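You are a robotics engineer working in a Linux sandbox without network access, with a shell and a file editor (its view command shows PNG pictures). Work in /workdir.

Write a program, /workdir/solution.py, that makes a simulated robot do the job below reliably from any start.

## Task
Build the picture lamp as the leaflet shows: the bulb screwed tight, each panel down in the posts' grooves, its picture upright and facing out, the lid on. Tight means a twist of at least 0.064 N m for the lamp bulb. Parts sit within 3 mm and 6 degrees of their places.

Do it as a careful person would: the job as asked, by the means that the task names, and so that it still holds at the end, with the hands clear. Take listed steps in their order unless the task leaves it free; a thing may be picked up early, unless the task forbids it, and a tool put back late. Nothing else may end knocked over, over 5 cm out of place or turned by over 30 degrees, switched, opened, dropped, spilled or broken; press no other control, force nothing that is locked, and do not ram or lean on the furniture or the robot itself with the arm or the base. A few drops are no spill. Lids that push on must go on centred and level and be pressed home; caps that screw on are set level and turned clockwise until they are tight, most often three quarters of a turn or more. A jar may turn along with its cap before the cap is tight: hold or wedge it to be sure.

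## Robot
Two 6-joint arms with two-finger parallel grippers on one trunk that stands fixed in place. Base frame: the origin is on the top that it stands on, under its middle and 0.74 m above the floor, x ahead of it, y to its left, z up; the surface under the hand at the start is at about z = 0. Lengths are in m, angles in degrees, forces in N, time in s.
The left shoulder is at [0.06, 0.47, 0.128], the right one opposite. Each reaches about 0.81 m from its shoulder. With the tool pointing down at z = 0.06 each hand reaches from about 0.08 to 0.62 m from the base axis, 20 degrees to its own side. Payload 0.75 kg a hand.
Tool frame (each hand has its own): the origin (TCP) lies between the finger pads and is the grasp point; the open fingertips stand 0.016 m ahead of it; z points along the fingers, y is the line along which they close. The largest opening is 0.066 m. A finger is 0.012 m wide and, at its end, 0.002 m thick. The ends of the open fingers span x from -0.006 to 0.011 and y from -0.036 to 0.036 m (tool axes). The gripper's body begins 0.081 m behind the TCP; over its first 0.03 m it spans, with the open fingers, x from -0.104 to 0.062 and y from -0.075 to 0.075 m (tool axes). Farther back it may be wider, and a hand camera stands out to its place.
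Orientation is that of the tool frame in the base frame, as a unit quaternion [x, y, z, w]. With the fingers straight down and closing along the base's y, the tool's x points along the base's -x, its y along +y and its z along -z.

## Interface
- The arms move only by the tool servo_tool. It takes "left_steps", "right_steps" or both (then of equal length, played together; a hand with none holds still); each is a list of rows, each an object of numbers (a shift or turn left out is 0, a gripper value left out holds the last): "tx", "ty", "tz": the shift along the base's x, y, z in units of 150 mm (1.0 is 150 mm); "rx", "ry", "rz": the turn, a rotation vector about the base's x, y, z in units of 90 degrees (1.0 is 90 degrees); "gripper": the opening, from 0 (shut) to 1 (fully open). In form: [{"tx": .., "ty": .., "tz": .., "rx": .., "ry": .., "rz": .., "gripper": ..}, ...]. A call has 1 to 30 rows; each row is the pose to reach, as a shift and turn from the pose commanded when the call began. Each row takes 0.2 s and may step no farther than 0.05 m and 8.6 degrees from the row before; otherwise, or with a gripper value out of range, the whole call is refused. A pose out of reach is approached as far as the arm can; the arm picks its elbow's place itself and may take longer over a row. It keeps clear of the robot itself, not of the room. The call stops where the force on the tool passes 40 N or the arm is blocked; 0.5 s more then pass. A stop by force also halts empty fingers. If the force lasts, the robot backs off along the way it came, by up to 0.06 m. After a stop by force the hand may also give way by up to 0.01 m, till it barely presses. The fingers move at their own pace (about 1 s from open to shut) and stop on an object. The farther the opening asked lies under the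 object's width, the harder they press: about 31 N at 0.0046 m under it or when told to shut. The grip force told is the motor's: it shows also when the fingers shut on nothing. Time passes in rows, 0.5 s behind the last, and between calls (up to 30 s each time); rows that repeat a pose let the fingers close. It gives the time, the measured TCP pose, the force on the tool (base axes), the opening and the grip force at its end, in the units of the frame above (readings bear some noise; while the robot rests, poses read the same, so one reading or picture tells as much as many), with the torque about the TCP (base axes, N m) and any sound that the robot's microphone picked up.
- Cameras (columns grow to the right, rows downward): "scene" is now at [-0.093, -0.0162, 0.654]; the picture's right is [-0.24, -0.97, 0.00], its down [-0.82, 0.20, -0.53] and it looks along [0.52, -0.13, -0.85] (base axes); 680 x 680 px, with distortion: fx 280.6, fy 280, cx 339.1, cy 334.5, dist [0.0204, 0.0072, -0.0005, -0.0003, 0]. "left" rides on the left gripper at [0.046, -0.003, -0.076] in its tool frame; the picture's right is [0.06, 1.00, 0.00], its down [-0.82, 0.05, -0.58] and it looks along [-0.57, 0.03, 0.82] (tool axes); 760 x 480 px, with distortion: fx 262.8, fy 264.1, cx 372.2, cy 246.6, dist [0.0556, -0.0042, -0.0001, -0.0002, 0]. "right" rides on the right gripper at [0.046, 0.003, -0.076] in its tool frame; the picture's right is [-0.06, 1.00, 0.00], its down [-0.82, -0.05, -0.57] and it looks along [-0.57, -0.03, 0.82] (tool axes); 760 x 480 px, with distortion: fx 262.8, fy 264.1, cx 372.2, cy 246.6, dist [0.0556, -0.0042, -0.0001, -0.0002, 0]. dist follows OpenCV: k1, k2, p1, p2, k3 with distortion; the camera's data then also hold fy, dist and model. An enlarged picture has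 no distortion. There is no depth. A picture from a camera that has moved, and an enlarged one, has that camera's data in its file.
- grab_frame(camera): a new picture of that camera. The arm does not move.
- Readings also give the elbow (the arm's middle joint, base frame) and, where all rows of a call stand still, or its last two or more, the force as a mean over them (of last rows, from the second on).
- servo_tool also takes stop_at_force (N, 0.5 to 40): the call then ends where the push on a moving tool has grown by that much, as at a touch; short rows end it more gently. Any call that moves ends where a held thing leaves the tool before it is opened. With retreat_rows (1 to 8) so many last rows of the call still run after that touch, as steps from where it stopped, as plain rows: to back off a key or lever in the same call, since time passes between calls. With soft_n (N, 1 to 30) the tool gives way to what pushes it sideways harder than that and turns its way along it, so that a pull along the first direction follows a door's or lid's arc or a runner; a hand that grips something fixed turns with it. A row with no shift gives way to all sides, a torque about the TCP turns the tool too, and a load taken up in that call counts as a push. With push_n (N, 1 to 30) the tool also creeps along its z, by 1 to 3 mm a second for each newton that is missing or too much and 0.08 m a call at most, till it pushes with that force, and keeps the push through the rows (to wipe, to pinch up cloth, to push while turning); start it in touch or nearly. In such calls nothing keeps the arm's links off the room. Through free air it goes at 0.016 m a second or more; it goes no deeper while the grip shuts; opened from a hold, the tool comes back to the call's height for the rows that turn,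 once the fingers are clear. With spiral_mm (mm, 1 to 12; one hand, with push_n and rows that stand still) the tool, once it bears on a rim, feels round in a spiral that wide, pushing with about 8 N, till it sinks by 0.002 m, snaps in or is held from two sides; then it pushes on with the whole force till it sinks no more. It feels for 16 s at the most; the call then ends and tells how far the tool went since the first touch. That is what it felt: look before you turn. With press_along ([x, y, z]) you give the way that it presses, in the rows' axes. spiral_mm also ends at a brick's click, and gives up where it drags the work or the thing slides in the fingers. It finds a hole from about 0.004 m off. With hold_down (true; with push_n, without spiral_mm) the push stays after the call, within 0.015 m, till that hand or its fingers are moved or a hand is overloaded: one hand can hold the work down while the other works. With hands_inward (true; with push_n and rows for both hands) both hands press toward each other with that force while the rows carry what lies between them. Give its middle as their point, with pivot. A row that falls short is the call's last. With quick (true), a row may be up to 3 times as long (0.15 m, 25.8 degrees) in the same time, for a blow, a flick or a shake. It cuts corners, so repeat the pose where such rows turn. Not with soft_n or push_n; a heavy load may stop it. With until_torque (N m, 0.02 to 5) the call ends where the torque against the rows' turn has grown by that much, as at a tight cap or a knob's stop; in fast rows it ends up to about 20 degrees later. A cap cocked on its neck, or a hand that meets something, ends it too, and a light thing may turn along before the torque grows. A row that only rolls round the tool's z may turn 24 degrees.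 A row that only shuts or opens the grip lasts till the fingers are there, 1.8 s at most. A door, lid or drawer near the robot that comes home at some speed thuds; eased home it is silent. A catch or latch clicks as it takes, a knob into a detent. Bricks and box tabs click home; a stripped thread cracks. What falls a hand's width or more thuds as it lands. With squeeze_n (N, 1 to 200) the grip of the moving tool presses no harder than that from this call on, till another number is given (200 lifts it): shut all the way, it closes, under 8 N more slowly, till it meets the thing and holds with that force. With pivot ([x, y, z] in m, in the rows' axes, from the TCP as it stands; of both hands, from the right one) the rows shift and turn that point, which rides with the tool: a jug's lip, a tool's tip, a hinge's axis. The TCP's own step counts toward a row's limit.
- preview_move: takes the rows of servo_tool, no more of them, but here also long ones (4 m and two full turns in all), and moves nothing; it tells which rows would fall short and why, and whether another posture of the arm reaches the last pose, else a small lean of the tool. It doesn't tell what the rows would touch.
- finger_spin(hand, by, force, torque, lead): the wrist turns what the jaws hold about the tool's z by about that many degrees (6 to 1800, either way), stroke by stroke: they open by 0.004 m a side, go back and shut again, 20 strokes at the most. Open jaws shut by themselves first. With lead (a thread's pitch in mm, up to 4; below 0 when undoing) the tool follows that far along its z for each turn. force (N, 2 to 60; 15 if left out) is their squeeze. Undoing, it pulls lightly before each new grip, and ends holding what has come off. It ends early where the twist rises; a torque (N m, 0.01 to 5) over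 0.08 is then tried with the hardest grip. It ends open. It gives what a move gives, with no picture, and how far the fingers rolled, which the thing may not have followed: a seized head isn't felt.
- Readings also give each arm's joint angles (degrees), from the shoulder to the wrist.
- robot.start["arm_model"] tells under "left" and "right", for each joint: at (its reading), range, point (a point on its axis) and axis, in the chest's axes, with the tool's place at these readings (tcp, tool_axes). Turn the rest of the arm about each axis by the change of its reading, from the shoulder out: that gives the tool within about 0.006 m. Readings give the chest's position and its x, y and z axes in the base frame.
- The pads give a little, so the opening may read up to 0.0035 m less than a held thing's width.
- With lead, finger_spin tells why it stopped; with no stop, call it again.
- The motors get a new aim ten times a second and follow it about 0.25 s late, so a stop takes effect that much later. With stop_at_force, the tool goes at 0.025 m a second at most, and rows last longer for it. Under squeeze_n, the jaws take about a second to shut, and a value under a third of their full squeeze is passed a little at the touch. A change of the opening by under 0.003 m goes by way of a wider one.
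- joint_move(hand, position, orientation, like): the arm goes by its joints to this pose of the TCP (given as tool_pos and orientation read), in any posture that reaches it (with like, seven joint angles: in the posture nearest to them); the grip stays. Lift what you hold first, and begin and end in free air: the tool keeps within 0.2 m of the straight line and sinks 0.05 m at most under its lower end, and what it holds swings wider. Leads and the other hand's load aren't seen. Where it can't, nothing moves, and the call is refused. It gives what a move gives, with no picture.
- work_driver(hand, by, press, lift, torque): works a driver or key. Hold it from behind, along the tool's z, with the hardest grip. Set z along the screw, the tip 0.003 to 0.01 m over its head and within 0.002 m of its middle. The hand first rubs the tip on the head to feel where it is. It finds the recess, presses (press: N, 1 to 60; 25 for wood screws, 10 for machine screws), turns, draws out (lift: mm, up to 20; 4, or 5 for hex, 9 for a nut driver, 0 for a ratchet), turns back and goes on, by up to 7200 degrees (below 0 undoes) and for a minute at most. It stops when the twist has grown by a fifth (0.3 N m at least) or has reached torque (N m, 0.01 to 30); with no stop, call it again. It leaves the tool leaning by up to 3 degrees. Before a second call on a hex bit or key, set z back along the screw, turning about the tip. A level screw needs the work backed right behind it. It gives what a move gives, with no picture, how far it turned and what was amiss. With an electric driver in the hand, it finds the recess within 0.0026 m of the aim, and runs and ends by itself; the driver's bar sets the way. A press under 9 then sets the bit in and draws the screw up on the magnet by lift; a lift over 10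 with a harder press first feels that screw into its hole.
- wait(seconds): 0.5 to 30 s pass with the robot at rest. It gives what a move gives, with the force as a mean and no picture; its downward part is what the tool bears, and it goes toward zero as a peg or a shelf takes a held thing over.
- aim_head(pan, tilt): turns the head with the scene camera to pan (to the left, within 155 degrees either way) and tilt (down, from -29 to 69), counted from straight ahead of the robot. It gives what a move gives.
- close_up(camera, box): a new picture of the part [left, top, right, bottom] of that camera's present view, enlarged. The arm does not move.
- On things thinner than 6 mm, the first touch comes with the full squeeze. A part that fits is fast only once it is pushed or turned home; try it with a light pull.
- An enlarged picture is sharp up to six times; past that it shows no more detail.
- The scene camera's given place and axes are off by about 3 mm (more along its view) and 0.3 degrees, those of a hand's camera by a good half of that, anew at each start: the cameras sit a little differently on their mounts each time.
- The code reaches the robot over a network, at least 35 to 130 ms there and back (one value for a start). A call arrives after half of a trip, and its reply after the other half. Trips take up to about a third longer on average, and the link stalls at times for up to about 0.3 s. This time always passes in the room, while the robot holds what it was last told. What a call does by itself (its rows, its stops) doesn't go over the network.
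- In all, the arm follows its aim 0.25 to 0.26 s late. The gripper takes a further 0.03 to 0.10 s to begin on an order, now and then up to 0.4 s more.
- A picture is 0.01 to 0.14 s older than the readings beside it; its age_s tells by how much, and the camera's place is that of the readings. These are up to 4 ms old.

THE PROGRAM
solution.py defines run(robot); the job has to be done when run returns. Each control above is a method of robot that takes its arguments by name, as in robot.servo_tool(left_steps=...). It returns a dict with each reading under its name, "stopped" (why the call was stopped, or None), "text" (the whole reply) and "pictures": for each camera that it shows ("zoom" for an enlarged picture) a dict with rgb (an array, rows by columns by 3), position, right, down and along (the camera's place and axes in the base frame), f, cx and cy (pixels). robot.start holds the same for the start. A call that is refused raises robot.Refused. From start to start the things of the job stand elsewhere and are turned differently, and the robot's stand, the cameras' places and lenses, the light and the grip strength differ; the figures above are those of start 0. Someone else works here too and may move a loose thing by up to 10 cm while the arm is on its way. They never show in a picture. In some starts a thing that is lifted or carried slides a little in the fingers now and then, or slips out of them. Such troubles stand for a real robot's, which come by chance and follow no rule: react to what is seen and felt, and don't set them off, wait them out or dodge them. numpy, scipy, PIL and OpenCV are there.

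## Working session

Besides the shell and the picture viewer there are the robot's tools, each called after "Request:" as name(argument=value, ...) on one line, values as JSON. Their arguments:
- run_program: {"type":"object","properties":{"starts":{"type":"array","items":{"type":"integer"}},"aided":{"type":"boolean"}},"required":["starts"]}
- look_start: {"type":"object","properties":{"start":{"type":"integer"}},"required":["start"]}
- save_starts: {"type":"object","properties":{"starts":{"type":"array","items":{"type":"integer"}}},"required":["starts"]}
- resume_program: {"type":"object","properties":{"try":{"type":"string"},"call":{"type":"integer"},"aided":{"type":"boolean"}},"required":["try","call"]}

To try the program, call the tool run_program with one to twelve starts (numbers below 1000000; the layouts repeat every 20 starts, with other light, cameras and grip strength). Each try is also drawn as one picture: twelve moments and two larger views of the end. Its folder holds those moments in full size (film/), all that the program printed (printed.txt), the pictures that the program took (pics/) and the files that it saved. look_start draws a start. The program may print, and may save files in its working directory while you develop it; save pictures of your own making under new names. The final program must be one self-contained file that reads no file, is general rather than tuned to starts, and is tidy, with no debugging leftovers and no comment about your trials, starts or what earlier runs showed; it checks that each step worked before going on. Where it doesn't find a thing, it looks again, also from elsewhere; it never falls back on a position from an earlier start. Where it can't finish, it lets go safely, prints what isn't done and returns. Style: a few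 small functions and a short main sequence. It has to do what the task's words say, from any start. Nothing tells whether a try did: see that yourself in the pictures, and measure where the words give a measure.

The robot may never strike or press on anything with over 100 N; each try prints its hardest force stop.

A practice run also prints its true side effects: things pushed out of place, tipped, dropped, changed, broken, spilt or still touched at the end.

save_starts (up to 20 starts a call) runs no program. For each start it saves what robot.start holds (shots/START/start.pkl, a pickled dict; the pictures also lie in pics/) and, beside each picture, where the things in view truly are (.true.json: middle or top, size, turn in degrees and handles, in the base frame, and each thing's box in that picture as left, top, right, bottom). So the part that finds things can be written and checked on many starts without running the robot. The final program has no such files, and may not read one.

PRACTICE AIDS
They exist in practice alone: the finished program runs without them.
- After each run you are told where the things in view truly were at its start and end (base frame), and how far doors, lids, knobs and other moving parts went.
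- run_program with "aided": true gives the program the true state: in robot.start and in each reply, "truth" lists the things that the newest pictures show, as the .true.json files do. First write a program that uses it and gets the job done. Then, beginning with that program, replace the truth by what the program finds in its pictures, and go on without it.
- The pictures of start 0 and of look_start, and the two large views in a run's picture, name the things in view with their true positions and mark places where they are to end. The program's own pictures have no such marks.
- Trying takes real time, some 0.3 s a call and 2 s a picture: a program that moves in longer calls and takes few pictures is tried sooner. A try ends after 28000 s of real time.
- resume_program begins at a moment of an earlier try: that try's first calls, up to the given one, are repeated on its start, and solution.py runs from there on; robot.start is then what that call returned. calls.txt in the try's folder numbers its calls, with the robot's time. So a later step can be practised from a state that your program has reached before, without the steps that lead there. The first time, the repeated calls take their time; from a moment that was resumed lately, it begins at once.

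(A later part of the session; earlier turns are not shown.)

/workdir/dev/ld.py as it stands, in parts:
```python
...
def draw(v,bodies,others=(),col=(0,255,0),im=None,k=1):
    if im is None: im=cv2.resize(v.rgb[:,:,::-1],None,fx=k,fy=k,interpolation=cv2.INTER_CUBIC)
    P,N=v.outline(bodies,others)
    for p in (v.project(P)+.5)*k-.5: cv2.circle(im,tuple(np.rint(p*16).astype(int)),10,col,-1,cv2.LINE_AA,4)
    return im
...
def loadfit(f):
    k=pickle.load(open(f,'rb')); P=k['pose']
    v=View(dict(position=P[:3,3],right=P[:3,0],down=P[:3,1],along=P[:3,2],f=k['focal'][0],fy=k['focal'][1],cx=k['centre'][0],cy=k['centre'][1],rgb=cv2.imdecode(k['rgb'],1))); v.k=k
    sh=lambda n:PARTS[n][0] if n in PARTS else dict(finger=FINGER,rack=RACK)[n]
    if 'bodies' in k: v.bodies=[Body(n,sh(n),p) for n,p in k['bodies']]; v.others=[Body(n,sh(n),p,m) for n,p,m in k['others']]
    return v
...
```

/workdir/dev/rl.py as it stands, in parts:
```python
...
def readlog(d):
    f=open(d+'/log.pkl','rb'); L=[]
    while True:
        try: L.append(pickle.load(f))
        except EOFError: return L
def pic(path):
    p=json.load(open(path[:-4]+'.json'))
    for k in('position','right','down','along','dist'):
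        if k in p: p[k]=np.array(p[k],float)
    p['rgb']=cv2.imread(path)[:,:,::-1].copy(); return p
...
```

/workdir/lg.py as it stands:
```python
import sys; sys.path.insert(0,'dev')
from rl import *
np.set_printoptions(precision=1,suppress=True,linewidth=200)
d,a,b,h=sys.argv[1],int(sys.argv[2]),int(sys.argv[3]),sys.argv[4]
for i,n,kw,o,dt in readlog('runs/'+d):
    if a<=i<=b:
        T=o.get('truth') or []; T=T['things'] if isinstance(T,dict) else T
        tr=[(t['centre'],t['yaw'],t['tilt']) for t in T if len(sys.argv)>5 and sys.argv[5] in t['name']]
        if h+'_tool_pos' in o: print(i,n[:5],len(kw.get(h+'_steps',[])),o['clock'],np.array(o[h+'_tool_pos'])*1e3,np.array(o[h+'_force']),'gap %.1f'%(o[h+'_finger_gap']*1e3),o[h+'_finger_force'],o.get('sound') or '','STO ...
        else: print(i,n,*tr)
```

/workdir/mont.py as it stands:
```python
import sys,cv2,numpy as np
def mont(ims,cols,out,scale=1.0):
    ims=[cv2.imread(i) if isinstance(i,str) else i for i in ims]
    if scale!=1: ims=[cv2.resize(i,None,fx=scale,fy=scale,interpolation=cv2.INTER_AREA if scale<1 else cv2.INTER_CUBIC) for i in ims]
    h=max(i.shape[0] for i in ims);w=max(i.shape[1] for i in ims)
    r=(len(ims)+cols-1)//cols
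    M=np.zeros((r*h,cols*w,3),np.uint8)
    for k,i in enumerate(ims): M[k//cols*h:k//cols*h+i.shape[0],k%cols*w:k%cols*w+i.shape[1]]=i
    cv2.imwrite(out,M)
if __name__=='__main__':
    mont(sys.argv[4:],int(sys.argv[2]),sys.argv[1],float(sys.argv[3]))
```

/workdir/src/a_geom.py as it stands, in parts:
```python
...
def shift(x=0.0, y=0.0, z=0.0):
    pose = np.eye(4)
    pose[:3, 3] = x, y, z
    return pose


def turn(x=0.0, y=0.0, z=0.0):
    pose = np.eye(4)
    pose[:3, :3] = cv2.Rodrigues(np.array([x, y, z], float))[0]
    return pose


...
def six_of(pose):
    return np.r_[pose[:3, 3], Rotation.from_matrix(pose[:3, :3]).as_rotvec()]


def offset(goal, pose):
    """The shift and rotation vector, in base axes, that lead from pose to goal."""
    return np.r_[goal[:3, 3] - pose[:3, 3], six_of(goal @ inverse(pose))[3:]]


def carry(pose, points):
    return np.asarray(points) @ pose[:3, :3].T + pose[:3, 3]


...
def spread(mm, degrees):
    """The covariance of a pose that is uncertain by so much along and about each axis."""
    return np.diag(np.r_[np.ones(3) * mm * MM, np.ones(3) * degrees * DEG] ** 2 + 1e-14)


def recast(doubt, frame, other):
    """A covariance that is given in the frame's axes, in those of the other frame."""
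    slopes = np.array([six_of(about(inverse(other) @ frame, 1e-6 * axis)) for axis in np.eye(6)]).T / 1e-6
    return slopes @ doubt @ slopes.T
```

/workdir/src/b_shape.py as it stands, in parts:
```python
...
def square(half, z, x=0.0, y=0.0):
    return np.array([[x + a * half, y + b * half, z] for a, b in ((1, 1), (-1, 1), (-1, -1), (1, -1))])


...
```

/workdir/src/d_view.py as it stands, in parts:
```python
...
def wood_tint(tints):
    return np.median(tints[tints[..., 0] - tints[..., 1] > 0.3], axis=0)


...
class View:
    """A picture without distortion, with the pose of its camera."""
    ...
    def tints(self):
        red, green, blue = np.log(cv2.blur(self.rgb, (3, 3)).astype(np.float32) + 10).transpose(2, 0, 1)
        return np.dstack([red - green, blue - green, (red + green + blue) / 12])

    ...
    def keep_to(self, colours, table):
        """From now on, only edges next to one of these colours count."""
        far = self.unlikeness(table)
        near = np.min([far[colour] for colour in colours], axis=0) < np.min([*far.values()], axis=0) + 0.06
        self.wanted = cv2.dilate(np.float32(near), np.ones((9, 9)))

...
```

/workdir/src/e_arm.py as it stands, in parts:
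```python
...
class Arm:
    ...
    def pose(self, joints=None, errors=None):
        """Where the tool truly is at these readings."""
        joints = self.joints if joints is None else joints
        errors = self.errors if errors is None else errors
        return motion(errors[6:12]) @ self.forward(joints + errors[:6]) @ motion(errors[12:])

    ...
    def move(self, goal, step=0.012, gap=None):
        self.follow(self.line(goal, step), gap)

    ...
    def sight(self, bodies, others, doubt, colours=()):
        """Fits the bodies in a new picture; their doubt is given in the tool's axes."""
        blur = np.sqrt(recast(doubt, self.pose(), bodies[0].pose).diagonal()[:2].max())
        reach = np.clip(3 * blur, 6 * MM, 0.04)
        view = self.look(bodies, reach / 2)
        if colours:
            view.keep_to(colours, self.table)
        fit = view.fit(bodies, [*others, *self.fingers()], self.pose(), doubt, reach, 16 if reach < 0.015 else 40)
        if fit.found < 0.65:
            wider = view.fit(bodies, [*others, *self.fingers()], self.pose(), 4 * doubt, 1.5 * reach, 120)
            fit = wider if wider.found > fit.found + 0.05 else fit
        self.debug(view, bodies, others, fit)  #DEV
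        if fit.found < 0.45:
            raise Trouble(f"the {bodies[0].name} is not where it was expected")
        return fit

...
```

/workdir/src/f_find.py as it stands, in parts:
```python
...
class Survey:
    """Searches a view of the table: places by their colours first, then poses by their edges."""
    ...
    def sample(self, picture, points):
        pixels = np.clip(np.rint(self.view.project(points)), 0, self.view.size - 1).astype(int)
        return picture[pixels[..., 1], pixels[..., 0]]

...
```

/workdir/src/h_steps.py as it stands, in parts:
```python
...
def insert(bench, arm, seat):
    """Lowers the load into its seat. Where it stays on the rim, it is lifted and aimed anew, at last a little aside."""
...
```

```bash
cd /workdir; cat > t2.py <<'E'
import sys; sys.path.insert(0,'dev')
from ld import *
I=[]
for f in ['24/f068','24/f071']:
    d='runs/021_start'+f; v=loadfit(d+'.pkl'); b=v.bodies[0]; v.keep_to([PARTS[b.name][1],*(b.shape.badge or ())[:1]],wood_tint(View(pic(d[:-4]+'pics/000_left.png')).tints()))
    r=v.fit([b],v.others,v.k['tool'],4*(recast(SURVEYED,b.pose,v.k['tool'])+spread(2,.5)),.027,120); print(f,b.name,round(r.found,2),offset(r.move@b.pose,b.pose)*U,six_of(b.pose)*U,b.pose[:3,2])
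    I+=[draw(v,[b.at(r.move@b.pose)],v.others,im=draw(v,[b],v.others,(0,0,255))),np.uint8(v.rgb[:,:,::-1]*v.wanted[...,None])]
mont(I,4,'v/a.png',.6)
E
OMP_NUM_THREADS=1 python t2.py; grep " l " runs/021_start24/dev.txt | tr -s ' ' | head -22
```

```text
24/f068 yellow panel 0.85 [-9.95 -1.85 -0.62 -1.24  1.76  0.39] [ 244.97  217.86    3.69    0.89    1.71 -179.28] [-0.01 -0.02  1.  ]
24/f071 yellow panel 0.78 [-4.53  0.79  0.64 -0.1  -2.23  1.34] [239.31 216.01   3.48   0.54  -0.11 179.88] [ 0.01 -0.    1.  ]
15 f002 l sight_lamp base 1 found 0.75 533 [ 0.3 -19.3 8.1 -3.8 -0.9 3.8] gap 66.1
18 f003 l sight_lamp base 1 found 0.89 558 [-2.3 -0.7 -1.1 0.3 -0. 0.1] gap 66.1
21 f004 l pick base 1 found 0.87 574 [-0.9 0.5 -0.1 0.2 0.3 -0.1] gap 66.1
23 f005 l pick base 1 found 0.86 511 [-0.6 0.6 0.1 0. 0. -0.1] gap 43.9
29 f006 l check_load base 1 found 0.75 397 [ 0. 0.2 -0.2 -0.2 0. -0.1] gap 25.9
37 f007 l sight_lamp base 1 found 0.88 592 [ 2.2 -1. 0.2 -0.4 -0.4 0.9] gap 65.9
260 f060 l pick white panel 1 found 0.83 269 [-10.4 2.1 1.5 -1.1 2. 1.1] gap 65.9
262 f061 l pick white panel 1 found 0.88 281 [-1.6 0.3 -1.1 0.1 1.3 0. ] gap 20.4
269 f062 l check_load white panel 1 found 0.93 137 [-0. 0.4 -0.1 0.1 0. -0. ] gap 2.3
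270 f063 l sight_lamp base 6 found 0.77 770 [ 1.5 -1.5 1.1 -0.8 -0.2 0.1] gap 2.3
272 f064 l check_load white panel 1 found 0.91 136 [ 0. -0. -0.1 0.1 0.1 -0. ] gap 2.3
273 f065 l sight_lamp base 6 found 0.78 778 [-0.8 0.7 -1. 0. 0.1 -0. ] gap 2.3
286 f066 l sight_lamp base 6 found 0.73 968 [ 1.7 -1.2 0.7 -0.2 -0.1 -0. ] gap 65.6
287 f067 l is_seated white panel 1 found 0.93 160 [-0.3 -0.2 0.8 -0.3 0.4 0.1] gap 65.6
290 f068 l pick yellow panel 1 found 0.47 197 [ 3.1 2.5 2.1 0.7 1.9 -0.1] gap 65.6
292 f069 l pick yellow panel 1 found 0.78 175 [-3. -0.7 -6.1 0.1 -0.4 0.5] gap 21.1
316 f071 l pick yellow panel 1 found 0.36 193 [ 6.5 0.1 -0.7 -0.1 0.2 -1.8] gap 65.6
339 f073 l pick yellow panel 1 found 0.48 209 [ 7. 1.6 5.6 -0.7 2. 1.9] gap 65.6
341 f074 l pick yellow panel 1 found 0.75 175 [-1.8 2.8 -6.6 -0.6 -0.6 -0.6] gap 21.4
```

View /workdir/v/a.png

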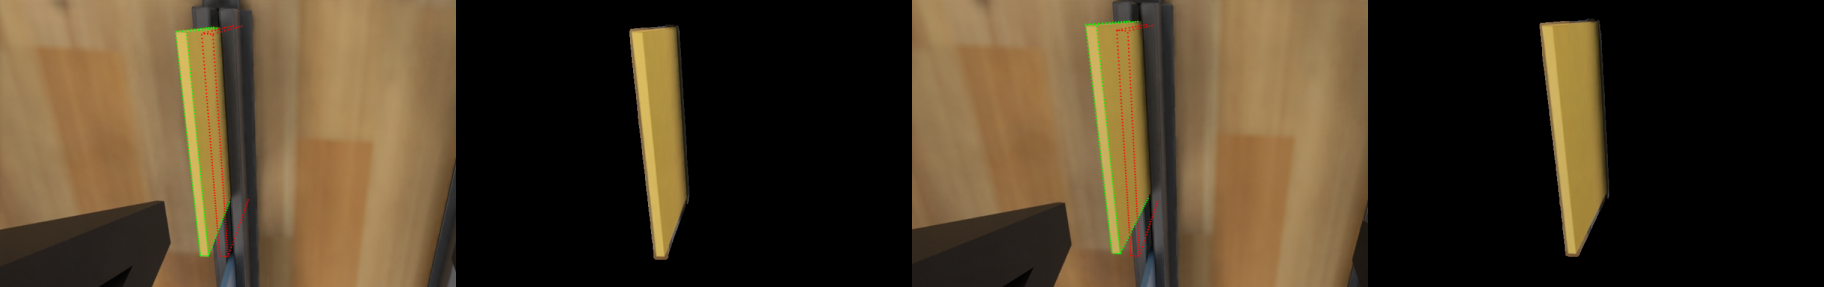

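```bash
cd /workdir; sed -i 's/if fit.found < 0.65:/if fit.found < 0.7:/' src/e_arm.py
```

```text
(no output)
```

Request:
run_program(starts=[31,32,33,34,35,36,37,38,39,43], aided=true)

```text
start 31: the program ran to its end; ended at 717 s after 398 calls; force stops 0; side effects: none; picture: runs/022_start31/film.png
truly, at the start (base frame, m): lamp base middle [0.176, -0.029, 0.022], turned 151.0 degrees; corner post middle [0.24, -0.132, 0.053], turned 90.0 degrees; corner post middle [0.24, -0.179, 0.053], turned 90.0 degrees; corner post middle [0.24, -0.226, 0.053], turned 0.0 degrees; corner post middle [0.24, -0.273, 0.053], turned -90.0 degrees; white picture panel middle [0.371, 0.11, 0.044], turned -90.0 degrees; yellow picture panel middle [0.241, 0.215, 0.044], turned -90.0 degrees; blue picture panel middle [0.241, 0.11, 0.044], turned -90.0 degrees; green picture panel middle [0.371, 0.215, 0.044], turned -90.0 degrees; lamp lid middle [0.375, -0.148, 0.021], turned -122.0 degrees; lamp bulb middle [0.109, -0.308, 0.033], turned 118.0 degrees; leaflet middle [0.629, 0.011, 0.133], turned -93.0 degrees; wiring chart middle [0.47, -0.446, 0.098], turned 0.0 degrees; sun gear middle [0.32, 0.445, 0.028], turned -90.0 degrees
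truly, at the end (base frame, m): lamp base middle [0.173, 0.0, 0.022], turned 134.0 degrees; corner post middle [0.174, 0.057, 0.062], turned 44.0 degrees; corner post middle [0.116, 0.002, 0.062], turned 134.0 degrees; corner post middle [0.229, -0.001, 0.062], turned -46.0 degrees; corner post middle [0.172, -0.056, 0.062], turned -136.0 degrees; white picture panel middle [0.203, 0.029, 0.067], turned 134.0 degrees; yellow picture panel middle [0.145, 0.03, 0.067], turned -137.0 degrees; blue picture panel middle [0.143, -0.029, 0.067], turned -46.0 degrees; green picture panel middle [0.202, -0.03, 0.067], turned 44.0 degrees; lamp lid middle [0.174, 0.0, 0.123], turned -136.0 degrees; sun gear middle [0.32, 0.445, 0.028], turned -90.0 degrees; shaft cap middle [0.24, 0.455, 0.006], turned 0.0 degrees; planet gear middle [0.298, 0.509, 0.009], turned -68.0 degrees; wiring chart middle [0.47, -0.446, 0.098], turned 0.0 degrees; planet gear middle [0.232, 0.529, 0.009], turned -68.0 degrees; gearbox crank middle [0.41, 0.45, 0.016], turned -20.0 degrees
393 built
398 JUDGE 9 seen; bad [] order True

start 32: the program ran to its end; ended at 766 s after 430 calls; force stops 0; side effects: none; picture: runs/022_start32/film.png
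truly, at the start (base frame, m): lamp base middle [0.316, -0.09, 0.022], turned 6.0 degrees; corner post middle [0.19, -0.182, 0.053], turned 90.0 degrees; corner post middle [0.19, -0.229, 0.053], turned 90.0 degrees; corner post middle [0.19, -0.276, 0.053], turned 0.0 degrees; corner post middle [0.19, -0.323, 0.053], turned -90.0 degrees; white picture panel middle [0.321, 0.06, 0.044], turned -90.0 degrees; yellow picture panel middle [0.191, 0.165, 0.044], turned -90.0 degrees; blue picture panel middle [0.191, 0.06, 0.044], turned -90.0 degrees; green picture panel middle [0.321, 0.165, 0.044], turned -90.0 degrees; lamp lid middle [0.081, -0.222, 0.021], turned -144.0 degrees; lamp bulb middle [0.154, -0.098, 0.033], turned -167.0 degrees; leaflet middle [0.545, -0.125, 0.133], turned -96.0 degrees; wiring chart middle [0.42, -0.496, 0.098], turned 0.0 degrees; gearbox crank middle [0.36, 0.4, 0.016], turned -20.0 degrees; sun gear middle [0.27, 0.395, 0.028], turned -90.0 degrees
truly, at the end (base frame, m): lamp base middle [0.131, -0.002, 0.023], turned -160.0 degrees; corner post middle [0.079, 0.022, 0.062], turned 110.0 degrees; corner post middle [0.182, -0.025, 0.064], turned -69.0 degrees; corner post middle [0.107, -0.053, 0.062], turned -159.0 degrees; white picture panel middle [0.091, -0.016, 0.067], turned -70.0 degrees; green picture panel middle [0.116, 0.037, 0.068], turned -160.0 degrees; lamp lid middle [0.129, -0.002, 0.124], turned 111.0 degrees; sun gear middle [0.27, 0.395, 0.028], turned -90.0 degrees; shaft cap middle [0.19, 0.405, 0.006], turned 0.0 degrees; wiring chart middle [0.42, -0.496, 0.098], turned 0.0 degrees; planet gear middle [0.248, 0.459, 0.009], turned -68.0 degrees; gearbox crank middle [0.36, 0.4, 0.016], turned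 -20.0 degrees; middle carrier middle [0.333, 0.482, 0.02], turned -70.0 degrees; planet gear middle [0.182, 0.479, 0.009], turned -68.0 degrees; planet gear middle [0.248, 0.527, 0.009], turned -79.0 degrees; planet gear middle [0.182, 0.547, 0.009], turned -79.0 degrees
354 Trouble: the green panel is not where it was expected
425 built
430 JUDGE 7 seen; bad [] order True

start 33: the program ran to its end; ended at 738 s after 426 calls; force stops 0; side effects: none; picture: runs/022_start33/film.png
truly, at the start (base frame, m): lamp base middle [0.179, -0.026, 0.022], turned 105.0 degrees; corner post middle [0.24, -0.132, 0.053], turned 90.0 degrees; corner post middle [0.24, -0.179, 0.053], turned 90.0 degrees; corner post middle [0.24, -0.226, 0.053], turned 0.0 degrees; corner post middle [0.24, -0.273, 0.053], turned -90.0 degrees; white picture panel middle [0.371, 0.11, 0.044], turned -90.0 degrees; yellow picture panel middle [0.241, 0.215, 0.044], turned -90.0 degrees; blue picture panel middle [0.241, 0.11, 0.044], turned -90.0 degrees; green picture panel middle [0.371, 0.215, 0.044], turned -90.0 degrees; lamp lid middle [0.388, -0.16, 0.021], turned 123.0 degrees; lamp bulb middle [0.136, -0.146, 0.033], turned 178.0 degrees; leaflet middle [0.611, 0.022, 0.133], turned -90.0 degrees; wiring chart middle [0.47, -0.446, 0.098], turned 0.0 degrees; sun gear middle [0.32, 0.445, 0.028], turned -90.0 degrees; gearbox crank middle [0.41, 0.45, 0.016], turned -20.0 degrees; shaft cap middle [0.24, 0.455, 0.006], turned 0.0 degrees
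truly, at the end (base frame, m): lamp base middle [0.166, -0.002, 0.022], turned 135.0 degrees; corner post middle [0.166, 0.054, 0.062], turned 45.0 degrees; corner post middle [0.109, -0.002, 0.062], turned 134.0 degrees; corner post middle [0.222, -0.003, 0.062], turned -45.0 degrees; corner post middle [0.165, -0.059, 0.062], turned -136.0 degrees; white picture panel middle [0.136, -0.032, 0.067], turned -45.0 degrees; yellow picture panel middle [0.195, -0.032, 0.067], turned 45.0 degrees; green picture panel middle [0.137, 0.027, 0.067], turned -135.0 degrees; lamp lid middle [0.166, -0.002, 0.123], turned -46.0 degrees; sun gear middle [0.32, 0.445, 0.028], turned -90.0 degrees; shaft cap middle [0.24, 0.455, 0.006], turned 0.0 degrees; wiring chart middle [0.47, -0.446, 0.098], turned 0.0 degrees; planet gear middle [0.298, 0.509, 0.009], turned -68.0 degrees; planet gear middle [0.232, 0.529, 0.009], turned -68.0 degrees; gearbox crank middle [0.41, 0.45, 0.016], turned -20.0 degrees; middle carrier middle [0.383, 0.532, 0.02], turned -70.0 degrees
375 Trouble: the lid is not where it was expected
421 built
426 JUDGE 9 seen; bad [] order True

start 34: the program ran to its end; ended at 720 s after 400 calls; force stops 0; side effects: none; picture: runs/022_start34/film.png
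truly, at the start (base frame, m): lamp base middle [0.389, -0.085, 0.022], turned 136.0 degrees; corner post middle [0.24, -0.132, 0.053], turned 90.0 degrees; corner post middle [0.24, -0.179, 0.053], turned 90.0 degrees; corner post middle [0.24, -0.226, 0.053], turned 0.0 degrees; corner post middle [0.24, -0.273, 0.053], turned -90.0 degrees; white picture panel middle [0.371, 0.11, 0.044], turned -90.0 degrees; yellow picture panel middle [0.241, 0.215, 0.044], turned -90.0 degrees; blue picture panel middle [0.241, 0.11, 0.044], turned -90.0 degrees; green picture panel middle [0.371, 0.215, 0.044], turned -90.0 degrees; lamp lid middle [0.373, -0.282, 0.021], turned 153.0 degrees; lamp bulb middle [0.174, -0.219, 0.033], turned -95.0 degrees; leaflet middle [0.594, 0.053, 0.133], turned -93.0 degrees; wiring chart middle [0.47, -0.446, 0.098], turned 0.0 degrees; sun gear middle [0.32, 0.445, 0.028], turned -90.0 degrees
truly, at the end (base frame, m): lamp base middle [0.18, -0.009, 0.022], turned 130.0 degrees; corner post middle [0.185, 0.048, 0.062], turned 40.0 degrees; corner post middle [0.124, -0.004, 0.062], turned 130.0 degrees; corner post middle [0.237, -0.014, 0.062], turned -50.0 degrees; corner post middle [0.176, -0.065, 0.062], turned -140.0 degrees; white picture panel middle [0.148, -0.035, 0.067], turned -50.0 degrees; yellow picture panel middle [0.208, -0.04, 0.067], turned 40.0 degrees; green picture panel middle [0.154, 0.023, 0.067], turned -140.0 degrees; lamp lid middle [0.181, -0.009, 0.123], turned 130.0 degrees; sun gear middle [0.32, 0.445, 0.028], turned -90.0 degrees; shaft cap middle [0.24, 0.455, 0.006], turned 0.0 degrees; planet gear middle [0.298, 0.509, 0.009], turned -68.0 degrees; wiring chart middle [0.47, -0.446, 0.098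], turned 0.0 degrees; gearbox crank middle [0.41, 0.45, 0.016], turned -20.0 degrees; planet gear middle [0.232, 0.529, 0.009], turned -68.0 degrees; middle carrier middle [0.383, 0.532, 0.02], turned -70.0 degrees
395 built
400 JUDGE 10 seen; bad [] order True

start 35: the program ran to its end; ended at 745 s after 400 calls; force stops 0; side effects: none; picture: runs/022_start35/film.png
truly, at the start (base frame, m): lamp base middle [0.357, -0.087, 0.022], turned 92.0 degrees; corner post middle [0.24, -0.082, 0.053], turned 90.0 degrees; corner post middle [0.24, -0.129, 0.053], turned 90.0 degrees; corner post middle [0.24, -0.176, 0.053], turned 0.0 degrees; corner post middle [0.24, -0.223, 0.053], turned -90.0 degrees; white picture panel middle [0.371, 0.16, 0.044], turned -90.0 degrees; yellow picture panel middle [0.241, 0.265, 0.044], turned -90.0 degrees; blue picture panel middle [0.241, 0.16, 0.044], turned -90.0 degrees; green picture panel middle [0.371, 0.265, 0.044], turned -90.0 degrees; lamp lid middle [0.449, -0.222, 0.021], turned -77.0 degrees; lamp bulb middle [0.159, -0.067, 0.033], turned 29.0 degrees; leaflet middle [0.593, 0.152, 0.133], turned -72.0 degrees; wiring chart middle [0.47, -0.396, 0.098], turned 0.0 degrees
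truly, at the end (base frame, m): lamp base middle [0.16, 0.015, 0.022], turned 88.0 degrees; corner post middle [0.121, 0.056, 0.062], turned 87.0 degrees; corner post middle [0.118, -0.024, 0.062], turned 178.0 degrees; corner post middle [0.198, -0.027, 0.062], turned -92.0 degrees; white picture panel middle [0.118, 0.016, 0.067], turned -92.0 degrees; green picture panel middle [0.161, 0.055, 0.067], turned 178.0 degrees; lamp lid middle [0.16, 0.014, 0.123], turned -92.0 degrees; sun gear middle [0.32, 0.495, 0.028], turned -90.0 degrees; wiring chart middle [0.47, -0.396, 0.098], turned 0.0 degrees; shaft cap middle [0.24, 0.505, 0.006], turned 0.0 degrees; planet gear middle [0.298, 0.559, 0.009], turned -68.0 degrees; gearbox crank middle [0.41, 0.5, 0.016], turned -20.0 degrees; planet gear middle [0.232, 0.579, 0.009], turned -68.0 degrees; middle carrier middle [0.383, 0.582, 0.02], turned -70.0 degrees; planet gear middle [0.298, 0.627, 0.009], turned -79.0 degrees; planet gear middle [0.232, 0.647, 0.009], turned -79.0 degrees
395 built
400 JUDGE 7 seen; bad [] order True

start 36: the program ran to its end; ended at 720 s after 401 calls; force stops 0; side effects: none; picture: runs/022_start36/film.png
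truly, at the start (base frame, m): lamp base middle [0.07, 0.143, 0.022], turned 116.0 degrees; corner post middle [0.24, -0.032, 0.053], turned 90.0 degrees; corner post middle [0.24, -0.079, 0.053], turned 90.0 degrees; corner post middle [0.24, -0.126, 0.053], turned 0.0 degrees; corner post middle [0.24, -0.173, 0.053], turned -90.0 degrees; white picture panel middle [0.371, 0.21, 0.044], turned -90.0 degrees; yellow picture panel middle [0.241, 0.315, 0.044], turned -90.0 degrees; blue picture panel middle [0.241, 0.21, 0.044], turned -90.0 degrees; green picture panel middle [0.371, 0.315, 0.044], turned -90.0 degrees; lamp lid middle [0.387, -0.187, 0.021], turned -171.0 degrees; lamp bulb middle [0.473, -0.042, 0.033], turned -9.0 degrees; sun gear middle [0.32, 0.545, 0.028], turned -90.0 degrees; gearbox crank middle [0.41, 0.55, 0.016], turned -20.0 degrees; shaft cap middle [0.24, 0.555, 0.006], turned 0.0 degrees; wiring chart middle [0.47, -0.346, 0.098], turned 0.0 degrees; leaflet middle [0.626, 0.164, 0.133], turned -87.0 degrees
truly, at the end (base frame, m): lamp base middle [0.16, -0.001, 0.022], turned 161.0 degrees; corner post middle [0.135, 0.05, 0.062], turned 71.0 degrees; corner post middle [0.211, 0.024, 0.062], turned -19.0 degrees; corner post middle [0.108, -0.026, 0.062], turned 161.0 degrees; white picture panel middle [0.146, -0.04, 0.067], turned -19.0 degrees; yellow picture panel middle [0.199, -0.014, 0.067], turned 71.0 degrees; blue picture panel middle [0.173, 0.039, 0.067], turned 161.0 degrees; green picture panel middle [0.12, 0.013, 0.067], turned -109.0 degrees; lamp lid middle [0.159, -0.001, 0.123], turned -109.0 degrees; lamp bulb middle [0.16, -0.001, 0.06], turned 138.0 degrees; wiring chart middle [0.47, -0.346,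 0.098], turned 0.0 degrees; sun gear middle [0.32, 0.545, 0.028], turned -90.0 degrees; shaft cap middle [0.24, 0.555, 0.006], turned 0.0 degrees; gearbox crank middle [0.41, 0.55, 0.016], turned -20.0 degrees; planet gear middle [0.298, 0.609, 0.009], turned -68.0 degrees; planet gear middle [0.232, 0.629, 0.009], turned -68.0 degrees
396 built
401 JUDGE 9 seen; bad [] order True

start 37: the program ran to its end; ended at 718 s after 403 calls; force stops 0; side effects: none; picture: runs/022_start37/film.png
truly, at the start (base frame, m): lamp base middle [0.412, -0.035, 0.022], turned 11.0 degrees; corner post middle [0.24, -0.132, 0.053], turned 90.0 degrees; corner post middle [0.24, -0.179, 0.053], turned 90.0 degrees; corner post middle [0.24, -0.226, 0.053], turned 0.0 degrees; corner post middle [0.24, -0.273, 0.053], turned -90.0 degrees; white picture panel middle [0.371, 0.11, 0.044], turned -90.0 degrees; yellow picture panel middle [0.241, 0.215, 0.044], turned -90.0 degrees; blue picture panel middle [0.241, 0.11, 0.044], turned -90.0 degrees; green picture panel middle [0.371, 0.215, 0.044], turned -90.0 degrees; lamp lid middle [0.343, -0.18, 0.021], turned 180.0 degrees; lamp bulb middle [0.422, -0.269, 0.033], turned 43.0 degrees; wiring chart middle [0.47, -0.446, 0.098], turned 0.0 degrees; leaflet middle [0.617, -0.029, 0.133], turned -84.0 degrees; sun gear middle [0.32, 0.445, 0.028], turned -90.0 degrees; gearbox crank middle [0.41, 0.45, 0.016], turned -20.0 degrees
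truly, at the end (base frame, m): lamp base middle [0.17, -0.008, 0.022], turned 41.0 degrees; corner post middle [0.174, 0.049, 0.062], turned 43.0 degrees; corner post middle [0.114, -0.004, 0.062], turned 131.0 degrees; corner post middle [0.227, -0.012, 0.062], turned -49.0 degrees; corner post middle [0.167, -0.064, 0.062], turned -139.0 degrees; white picture panel middle [0.139, -0.035, 0.067], turned -49.0 degrees; yellow picture panel middle [0.198, -0.039, 0.067], turned 41.0 degrees; green picture panel middle [0.144, 0.023, 0.067], turned -139.0 degrees; lamp lid middle [0.171, -0.007, 0.123], turned -139.0 degrees; lamp bulb middle [0.17, -0.008, 0.06], turned 72.0 degrees; sun gear middle [0.32, 0.445, 0.028], turned -90.0 degrees; shaft cap middle [0.24, 0.455, 0.006], turned 0.0 degrees; wiring chart middle [0.47, -0.446, 0.098], turned 0.0 degrees; planet gear middle [0.298, 0.509, 0.009], turned -68.0 degrees; gearbox crank middle [0.41, 0.45, 0.016], turned -20.0 degrees; planet gear middle [0.232, 0.529, 0.009], turned -68.0 degrees
398 built
403 JUDGE 8 seen; bad [] order True

start 38: the program ran to its end; ended at 72 s after 57 calls; force stops 3, the hardest at 50 N; side effects: none; picture: runs/022_start38/film.png
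truly, at the start (base frame, m): lamp base middle [0.382, -0.182, 0.022], turned -74.0 degrees; corner post middle [0.24, -0.032, 0.053], turned 90.0 degrees; corner post middle [0.24, -0.079, 0.053], turned 90.0 degrees; corner post middle [0.24, -0.126, 0.053], turned 0.0 degrees; corner post middle [0.24, -0.173, 0.053], turned -90.0 degrees; white picture panel middle [0.371, 0.21, 0.044], turned -90.0 degrees; yellow picture panel middle [0.241, 0.315, 0.044], turned -90.0 degrees; blue picture panel middle [0.241, 0.21, 0.044], turned -90.0 degrees; green picture panel middle [0.371, 0.315, 0.044], turned -90.0 degrees; lamp lid middle [0.108, 0.109, 0.021], turned 174.0 degrees; lamp bulb middle [0.323, -0.01, 0.033], turned -58.0 degrees; leaflet middle [0.533, 0.181, 0.133], turned -84.0 degrees; wiring chart middle [0.47, -0.346, 0.098], turned 0.0 degrees
truly, at the end (base frame, m): lamp base middle [0.382, -0.182, 0.022], turned -74.0 degrees; corner post middle [0.24, -0.032, 0.053], turned 90.0 degrees; corner post middle [0.24, -0.079, 0.053], turned 90.0 degrees; corner post middle [0.24, -0.126, 0.053], turned 0.0 degrees; corner post middle [0.24, -0.173, 0.053], turned -90.0 degrees; white picture panel middle [0.371, 0.21, 0.044], turned -90.0 degrees; yellow picture panel middle [0.241, 0.315, 0.044], turned -90.0 degrees; blue picture panel middle [0.241, 0.21, 0.044], turned -90.0 degrees; green picture panel middle [0.371, 0.315, 0.044], turned -90.0 degrees; lamp lid middle [0.108, 0.109, 0.021], turned 174.0 degrees; lamp bulb middle [0.323, -0.01, 0.033], turned -58.0 degrees; wiring chart middle [0.474, -0.342, 0.098], turned 0.0 degrees; sun gear middle [0.32, 0.545, 0.028], turned -90.0 degrees; shaft cap middle [0.24, 0.555, 0.006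], turned 0.0 degrees; gearbox crank middle [0.41, 0.55, 0.016], turned -20.0 degrees; leaflet middle [0.533, 0.181, 0.133], turned -84.0 degrees
12 Trouble: the right arm was stopped: stopped in row 10 (right hand): the force on the tool passed its limit at 50 N (the readings are from after the stop); the commanded pose is now the measured one
32 Trouble: the right arm was stopped: stopped in row 10 (right hand): the force on the tool passed its limit at 44 N (the readings are from after the stop); the commanded pose is now the measured one
52 Trouble: the right arm was stopped: stopped in row 10 (right hand): the force on the tool passed its limit at 41 N (the readings are from after the stop); the commanded pose is now the measured one
52 NOT DONE setting out the base
57 JUDGE 10 seen; bad [('corner post', 153.8, 2, 0), ('corner post', 119.8, -9, 0), ('corner post', 97.3, -113, 0), ('corner post', 94.8, 139, 0), ('white picture panel', 352.9, 88, 2), ('yellow picture panel', 475.7, 74, 2), ('blue picture panel', 375.9, 70, 2), ('green picture panel', 457.7, 89, 2), ('lamp lid', 412.5, -22, 0), ('lamp bulb', 183.8, 0, 0)] order False

start 39: the program ran to its end; ended at 705 s after 425 calls; force stops 0; side effects: none; picture: runs/022_start39/film.png
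truly, at the start (base frame, m): lamp base middle [0.403, -0.042, 0.022], turned -172.0 degrees; corner post middle [0.24, -0.132, 0.053], turned 90.0 degrees; corner post middle [0.24, -0.179, 0.053], turned 90.0 degrees; corner post middle [0.24, -0.226, 0.053], turned 0.0 degrees; corner post middle [0.24, -0.273, 0.053], turned -90.0 degrees; white picture panel middle [0.371, 0.11, 0.044], turned -90.0 degrees; yellow picture panel middle [0.241, 0.215, 0.044], turned -90.0 degrees; blue picture panel middle [0.241, 0.11, 0.044], turned -90.0 degrees; green picture panel middle [0.371, 0.215, 0.044], turned -90.0 degrees; lamp lid middle [0.388, -0.242, 0.021], turned 174.0 degrees; lamp bulb middle [0.209, -0.061, 0.033], turned -113.0 degrees; leaflet middle [0.606, -0.044, 0.133], turned -91.0 degrees; sun gear middle [0.32, 0.445, 0.028], turned -90.0 degrees; gearbox crank middle [0.41, 0.45, 0.016], turned -20.0 degrees; wiring chart middle [0.47, -0.446, 0.098], turned 0.0 degrees; shaft cap middle [0.24, 0.455, 0.006], turned 0.0 degrees
truly, at the end (base frame, m): lamp base middle [0.164, 0.004, 0.022], turned -151.0 degrees; corner post middle [0.179, 0.058, 0.062], turned 29.0 degrees; corner post middle [0.109, 0.019, 0.062], turned 119.0 degrees; corner post middle [0.218, -0.011, 0.062], turned -61.0 degrees; corner post middle [0.148, -0.051, 0.062], turned -150.0 degrees; white picture panel middle [0.127, -0.017, 0.067], turned -61.0 degrees; yellow picture panel middle [0.184, -0.032, 0.067], turned 29.0 degrees; blue picture panel middle [0.2, 0.024, 0.067], turned 120.0 degrees; green picture panel middle [0.371, 0.215, 0.044], turned -90.0 degrees; lamp lid middle [0.388, -0.242, 0.021], turned 174.0 degrees; lamp bulb middle [0.164,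 0.004, 0.06], turned -99.0 degrees; sun gear middle [0.32, 0.445, 0.028], turned -90.0 degrees; shaft cap middle [0.24, 0.455, 0.006], turned 0.0 degrees; wiring chart middle [0.47, -0.446, 0.098], turned 0.0 degrees; planet gear middle [0.298, 0.509, 0.009], turned -68.0 degrees; gearbox crank middle [0.41, 0.45, 0.016], turned -20.0 degrees
340 Trouble: the blue panel does not sit right
382 Trouble: the blue panel is nowhere to be seen
422 Trouble: the blue panel is nowhere to be seen
422 NOT DONE the blue panel
425 JUDGE 10 seen; bad [('green picture panel', 257.1, 134, 2), ('lamp lid', 348.0, -35, 0)] order False

start 43: the program ran to its end; ended at 479 s after 277 calls; force stops 0; side effects: none; picture: runs/022_start43/film.png
truly, at the start (base frame, m): lamp base middle [0.21, -0.015, 0.023], turned 150.0 degrees; corner post middle [0.19, -0.132, 0.053], turned 90.0 degrees; corner post middle [0.19, -0.179, 0.053], turned 90.0 degrees; corner post middle [0.19, -0.226, 0.053], turned 0.0 degrees; corner post middle [0.19, -0.273, 0.053], turned -90.0 degrees; white picture panel middle [0.321, 0.11, 0.044], turned -90.0 degrees; yellow picture panel middle [0.191, 0.215, 0.044], turned -90.0 degrees; blue picture panel middle [0.191, 0.11, 0.044], turned -90.0 degrees; green picture panel middle [0.321, 0.215, 0.044], turned -90.0 degrees; lamp lid middle [0.332, -0.213, 0.021], turned -133.0 degrees; lamp bulb middle [0.351, -0.032, 0.033], turned 31.0 degrees; leaflet middle [0.581, -0.001, 0.133], turned -91.0 degrees; wiring chart middle [0.42, -0.446, 0.098], turned 0.0 degrees; sun gear middle [0.27, 0.445, 0.028], turned -90.0 degrees; gearbox crank middle [0.36, 0.45, 0.016], turned -20.0 degrees; shaft cap middle [0.19,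 0.455, 0.006], turned 0.0 degrees
truly, at the end (base frame, m): lamp base middle [0.163, -0.005, 0.022], turned 150.0 degrees; corner post middle [0.149, 0.05, 0.062], turned 60.0 degrees; corner post middle [0.218, 0.01, 0.062], turned -31.0 degrees; corner post middle [0.109, -0.02, 0.062], turned 150.0 degrees; corner post middle [0.19, -0.273, 0.053], turned -90.0 degrees; white picture panel middle [0.321, 0.11, 0.044], turned -90.0 degrees; yellow picture panel middle [0.191, 0.215, 0.044], turned -90.0 degrees; blue picture panel middle [0.191, 0.11, 0.044], turned -90.0 degrees; green picture panel middle [0.321, 0.215, 0.044], turned -90.0 degrees; lamp lid middle [0.332, -0.213, 0.021], turned -133.0 degrees; lamp bulb middle [0.163, -0.005, 0.06], turned 135.0 degrees; wiring chart middle [0.42, -0.446, 0.098], turned 0.0 degrees; sun gear middle [0.27, 0.445, 0.028], turned -90.0 degrees; shaft cap middle [0.19, 0.455, 0.006], turned 0.0 degrees; gearbox crank middle [0.36, 0.45, 0.016], turned -20.0 degrees; planet gear middle [0.248, 0.509, 0.009], turned -68.0 degrees
230 Trouble: the post 2 does not sit right
251 Trouble: the post 3 is not where it was expected
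272 Trouble: the post 3 is not where it was expected
272 NOT DONE post 3
277 JUDGE 10 seen; bad [('corner post', 213.9, 39, 0), ('white picture panel', 160.1, 144, 2), ('yellow picture panel', 185.6, 97, 2), ('blue picture panel', 82.7, 104, 2), ('green picture panel', 230.7, 126, 2), ('lamp lid', 286.8, -13, 0)] order False
```

```bash
cd /workdir; for s in 32 33 39 43; do echo "== $s"; grep -B3 -A1 "Trouble" runs/022_start$s/dev.txt | tr -s ' ' | cut -c1-140; done; python sm.py 022 | grep "^seated\|^sight\|^pick\|^pressed\|^entered"; python lg.py 022_start38 10 12 right
```

```text
== 32
349 STEP 11 the green panel real 760
349 pick green panel left cost 1.1 lean 0 [330.6 170.1 2.8]
354 f084 l pick green panel 1 found 0.45 250 [-8.7 -1.5 -0.9 -0. 0.6 -1.4] gap 66.1
354 !! Trouble: the green panel is not where it was expected
372 f085 survey [137.3 2.5] {'lid': 0.92, 'grl': 0.82}
== 33
368 pick lid right cost 0.0 lean 0 [ 396.3 -162.2 1.5]
373 f092 r pick lid 1 found 0.91 300 [-4.5 1.9 0.8 0.4 0.5 -1.3] gap 66.2
375 f093 r pick lid 1 found 0.03 277 [ 0.7 -0.6 -0.6 -0.1 0. -0.1] gap 38.9
375 !! Trouble: the lid is not where it was expected
395 f094 survey [172.6 -3.6] {'lid': 0.86}
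== 39
339 f082 l sight_lamp base 8 found 0.72 867 [-1. -1.2 0.2 -0.3 0. -0. ] gap 65.6
340 f083 l is_seated blue panel 1 found 0.76 144 [ 0. -0.2 3.6 0.3 0.3 0.3] gap 65.6
340 seated [-0.1 -0.2 3.6 0.4 0.1 0.3]
340 !! Trouble: the blue panel does not sit right
358 f084 survey [164.7 4.8] {'lid': 0.85, 'grl': 0.79}
372 f085 survey [164.7 4.8] {'lid': 0.85, 'grl': 0.79}
377 f086 survey [164.7 4.8] {'lid': 0.85, 'grl': 0.79}
382 f087 survey [164.7 4.8] {'lid': 0.85, 'grl': 0.79}
382 !! Trouble: the blue panel is nowhere to be seen
398 f088 survey [164.8 4.9] {'lid': 0.85, 'grl': 0.79}
412 f089 survey [164.8 4.9] {'lid': 0.85, 'grl': 0.79}
417 f090 survey [164.8 4.9] {'lid': 0.85, 'grl': 0.79}
422 f091 survey [164.8 4.9] {'lid': 0.85, 'grl': 0.79}
422 !! Trouble: the blue panel is nowhere to be seen
422 !! NOT DONE the blue panel
== 43
229 f050 r sight_lamp base 4 found 0.78 845 [ 0.4 0.3 0.1 -0.1 -0.2 -0.2] gap 65.9
230 f051 r is_seated post 2 1 found 0.78 346 [-0.6 3.3 -3.1 0.7 0. 1.9] gap 65.9
230 seated [ 2.2 -2.5 -3.1 -0.6 -0.4 1.9]
230 !! Trouble: the post 2 does not sit right
248 f052 survey [164.9 -6.7] {'lid': 0.84, 'bll': 0.67, 'grl': 0.78, 'whl': 0.79, 'yel': 0.8, 'po2': 0.67, 'po3': 0.37}
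248 pick post 3 right cost 4.8 lean 24 [499.1 -76.5 5.1]
251 f053 r pick post 3 1 found 0.12 193 [ 0.2 -5.5 -0.2 0.1 0.8 -0.1] gap 65.9
251 !! Trouble: the post 3 is not where it was expected
269 f054 survey [165. -6.7] {'lid': 0.84, 'bll': 0.67, 'grl': 0.78, 'whl': 0.79, 'yel': 0.8, 'po2': 0.67, 'po3': 0.37}
269 pick post 3 right cost 4.8 lean 24 [499.1 -76.5 5.1]
272 f055 r pick post 3 1 found 0.12 186 [-0.2 -6.3 0.1 0.2 0.4 -0.1] gap 65.9
272 !! Trouble: the post 3 is not where it was expected
272 !! NOT DONE post 3
entered bulb 9 med -0.3 sd 0.7 worst 1.1 022_39:63
entered lid 7 med -0.3 sd 0.4 worst 0.3 022_33:413
entered panel 31 med 70.8 sd 0.9 worst 72.9 022_39:276
entered post 36 med 0.0 sd 1.8 worst 10.3 022_37:212
pick base 18 found 0.90 min 0.84 022_35/f005 med 0.1 0.6 -0.0 0.0 0.0 0.0 sd 0.7 0.8 0.3 0.2 0.3 0.1 worst -1.1 2.4 0.3 0.3 0.7 -0.1 022_34/f004
pick bulb 18 found 0.86 min 0.76 022_33/f010 med -0.2 0.4 -0.2 0.0 -0.0 0.0 sd 2.8 1.8 1.1 0.2 0.2 0.3 worst 5.9 2.4 1.7 -0.0 0.3 0.2 022_36/f010
pick lid 16 found 0.91 min 0.03 022_33/f093 med 0.0 0.1 0.2 0.0 0.1 -0.1 sd 3.6 1.9 1.3 0.3 0.4 0.8 worst -11.5 2.2 0.9 -0.7 0.5 -2.2 022_32/f094
pick panel 63 found 0.83 min 0.45 022_32/f084 med -0.2 -0.1 -0.7 -0.2 0.2 -0.1 sd 3.0 2.0 1.0 0.4 0.5 1.0 worst -8.9 -0.1 -1.2 -0.6 0.8 -0.8 022_37/f088
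pick post 72 found 0.81 min 0.12 022_43/f053 med -0.1 0.2 0.0 0.0 0.0 0.0 sd 3.1 1.8 0.8 0.2 0.3 1.5 worst -11.4 2.9 2.0 0.2 0.9 -4.4 022_32/f050
pressed bulb 9 med -0.4 sd 0.7 worst 1.0 022_39:64
pressed lid 7 med -0.3 sd 0.3 worst 0.2 022_33:414
pressed panel 35 med 0.4 sd 2.8 worst -6.3 022_36:360
pressed post 35 med -0.1 sd 0.4 worst -1.3 022_35:254
seated bulb 18 med -0.2 0.0 0.5 0.0 0.0 0.0 sd 0.4 0.3 0.7 0.2 0.2 0.1 worst -1.0 -0.4 2.0 -0.2 0.3 0.1 022_33:71
seated lid 7 med 0.4 -0.3 0.2 -0.2 0.4 0.0 sd 0.4 0.4 0.8 0.3 0.4 0.2 worst 0.4 -0.3 -1.2 -0.9 -0.1 -0.1 022_35:395
seated panel 31 med 0.0 0.1 0.6 -0.1 -0.1 0.1 sd 0.2 0.2 0.8 0.2 0.4 0.2 worst -0.1 -0.2 3.6 0.4 0.1 0.3 022_39:340
seated post 35 med 0.1 0.2 -0.7 -0.1 0.1 0.2 sd 0.7 0.7 0.8 0.3 0.2 0.8 worst 2.2 -2.5 -3.1 -0.6 -0.4 1.9 022_43:230
sight_lamp base 27 found 0.90 min 0.77 022_34/f002 med -0.2 -0.9 -0.2 -0.3 0.1 0.0 sd 6.2 7.7 2.6 1.4 1.2 1.3 worst 5.3 -24.1 -5.8 -3.2 0.3 -2.8 022_39/f002
sight_lamp bulb 120 found 0.86 min 0.67 022_33/f026 med 0.3 -0.1 0.0 0.0 0.0 0.0 sd 2.6 3.9 1.1 0.6 0.4 0.7 worst -24.5 26.6 4.5 4.5 1.5 2.2 022_43/f008
sight_lamp lid 14 found 0.78 min 0.64 022_35/f095 med 0.2 1.1 0.0 0.2 -0.1 0.0 sd 1.4 1.0 0.6 0.2 0.2 0.6 worst -2.4 1.6 1.1 -0.0 0.6 -0.9 022_32/f097
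sight_lamp panel 99 found 0.79 min 0.70 022_39/f079 med -0.1 -0.1 0.0 0.0 0.0 0.0 sd 1.8 1.5 0.7 0.2 0.2 0.5 worst 9.6 0.6 -3.0 0.8 -0.5 -3.1 022_34/f058
sight_lamp post 107 found 0.81 min 0.64 022_33/f041 med 0.0 0.0 0.0 0.0 0.0 0.0 sd 1.2 1.1 0.4 0.2 0.1 0.2 worst 4.9 -1.1 -0.9 0.0 -0.6 0.2 022_39/f034
10 close_up
11 servo 1 14.7 [ 262.3 -360.5  300.1] [-5.1 -3.9 -4.6] gap 66.0 0.1  
12 servo 12 17.1 [ 316.7 -253.   213.4] [-1.3 -1.3 -1.7] gap 66.0 0.0  STOP
```

View /workdir/runs/022_start38/film.png

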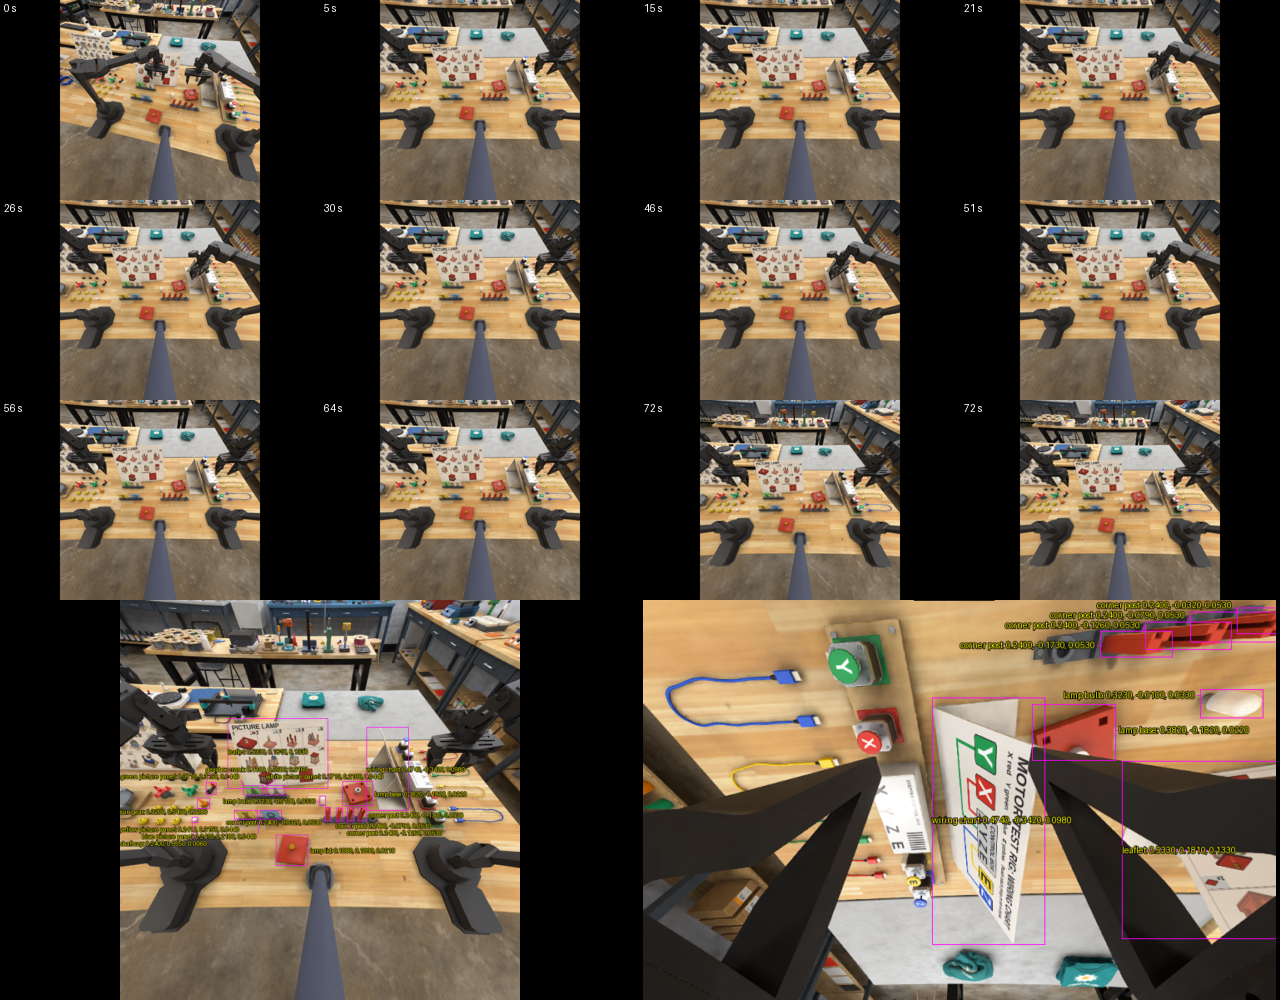

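```bash
cd /workdir; cat > t2.py <<'E'
import sys; sys.path.insert(0,'dev')
from ld import *
I=[]
for d in ['022_start38','021_start25','021_start26','022_start32']:
    v=loadfit('runs/'+d+'/f001.pkl'); s=Survey(v)
    top=cv2.resize(s.sample(v.rgb,GRID)[::-1,::-1,::-1],None,fx=2,fy=2,interpolation=cv2.INTER_NEAREST)
    pal=np.uint8([[90,140,190],[0,0,255],[255,255,255],[80,80,80],[0,255,255],[255,0,0],[0,255,0]])
    cl=cv2.resize(pal[s.sample(s.colours,GRID)][::-1,::-1],None,fx=2,fy=2,interpolation=cv2.INTER_NEAREST)
    T={t['name']:t for l in readlog('runs/'+d) for t in (l[3].get('truth') or [])}
    for n in('leaflet','wiring chart'):
        if n in T:
            t=T[n]; P=carry(shift(*t['centre'])@turn(z=t['yaw']*DEG),square(.5,0)*t['size']); q=(AREA[1]-P[:,:2])/CELL*2
            for im in(top,cl): cv2.polylines(im,[np.int32(q[:,::-1])],True,(255,0,255))
    I+=[top,cl]
mont(I,4,'v/a.png',.9)
E
OMP_NUM_THREADS=1 python t2.py; python mont.py v/b.png 3 0.7 runs/022_start32/f084.jpg runs/022_start39/f083.jpg runs/022_start43/f051.jpg runs/022_start33/f093.jpg runs/022_start32/f007.jpg runs/022_start38/leaflet.jpg
```

```text
(no output)
```

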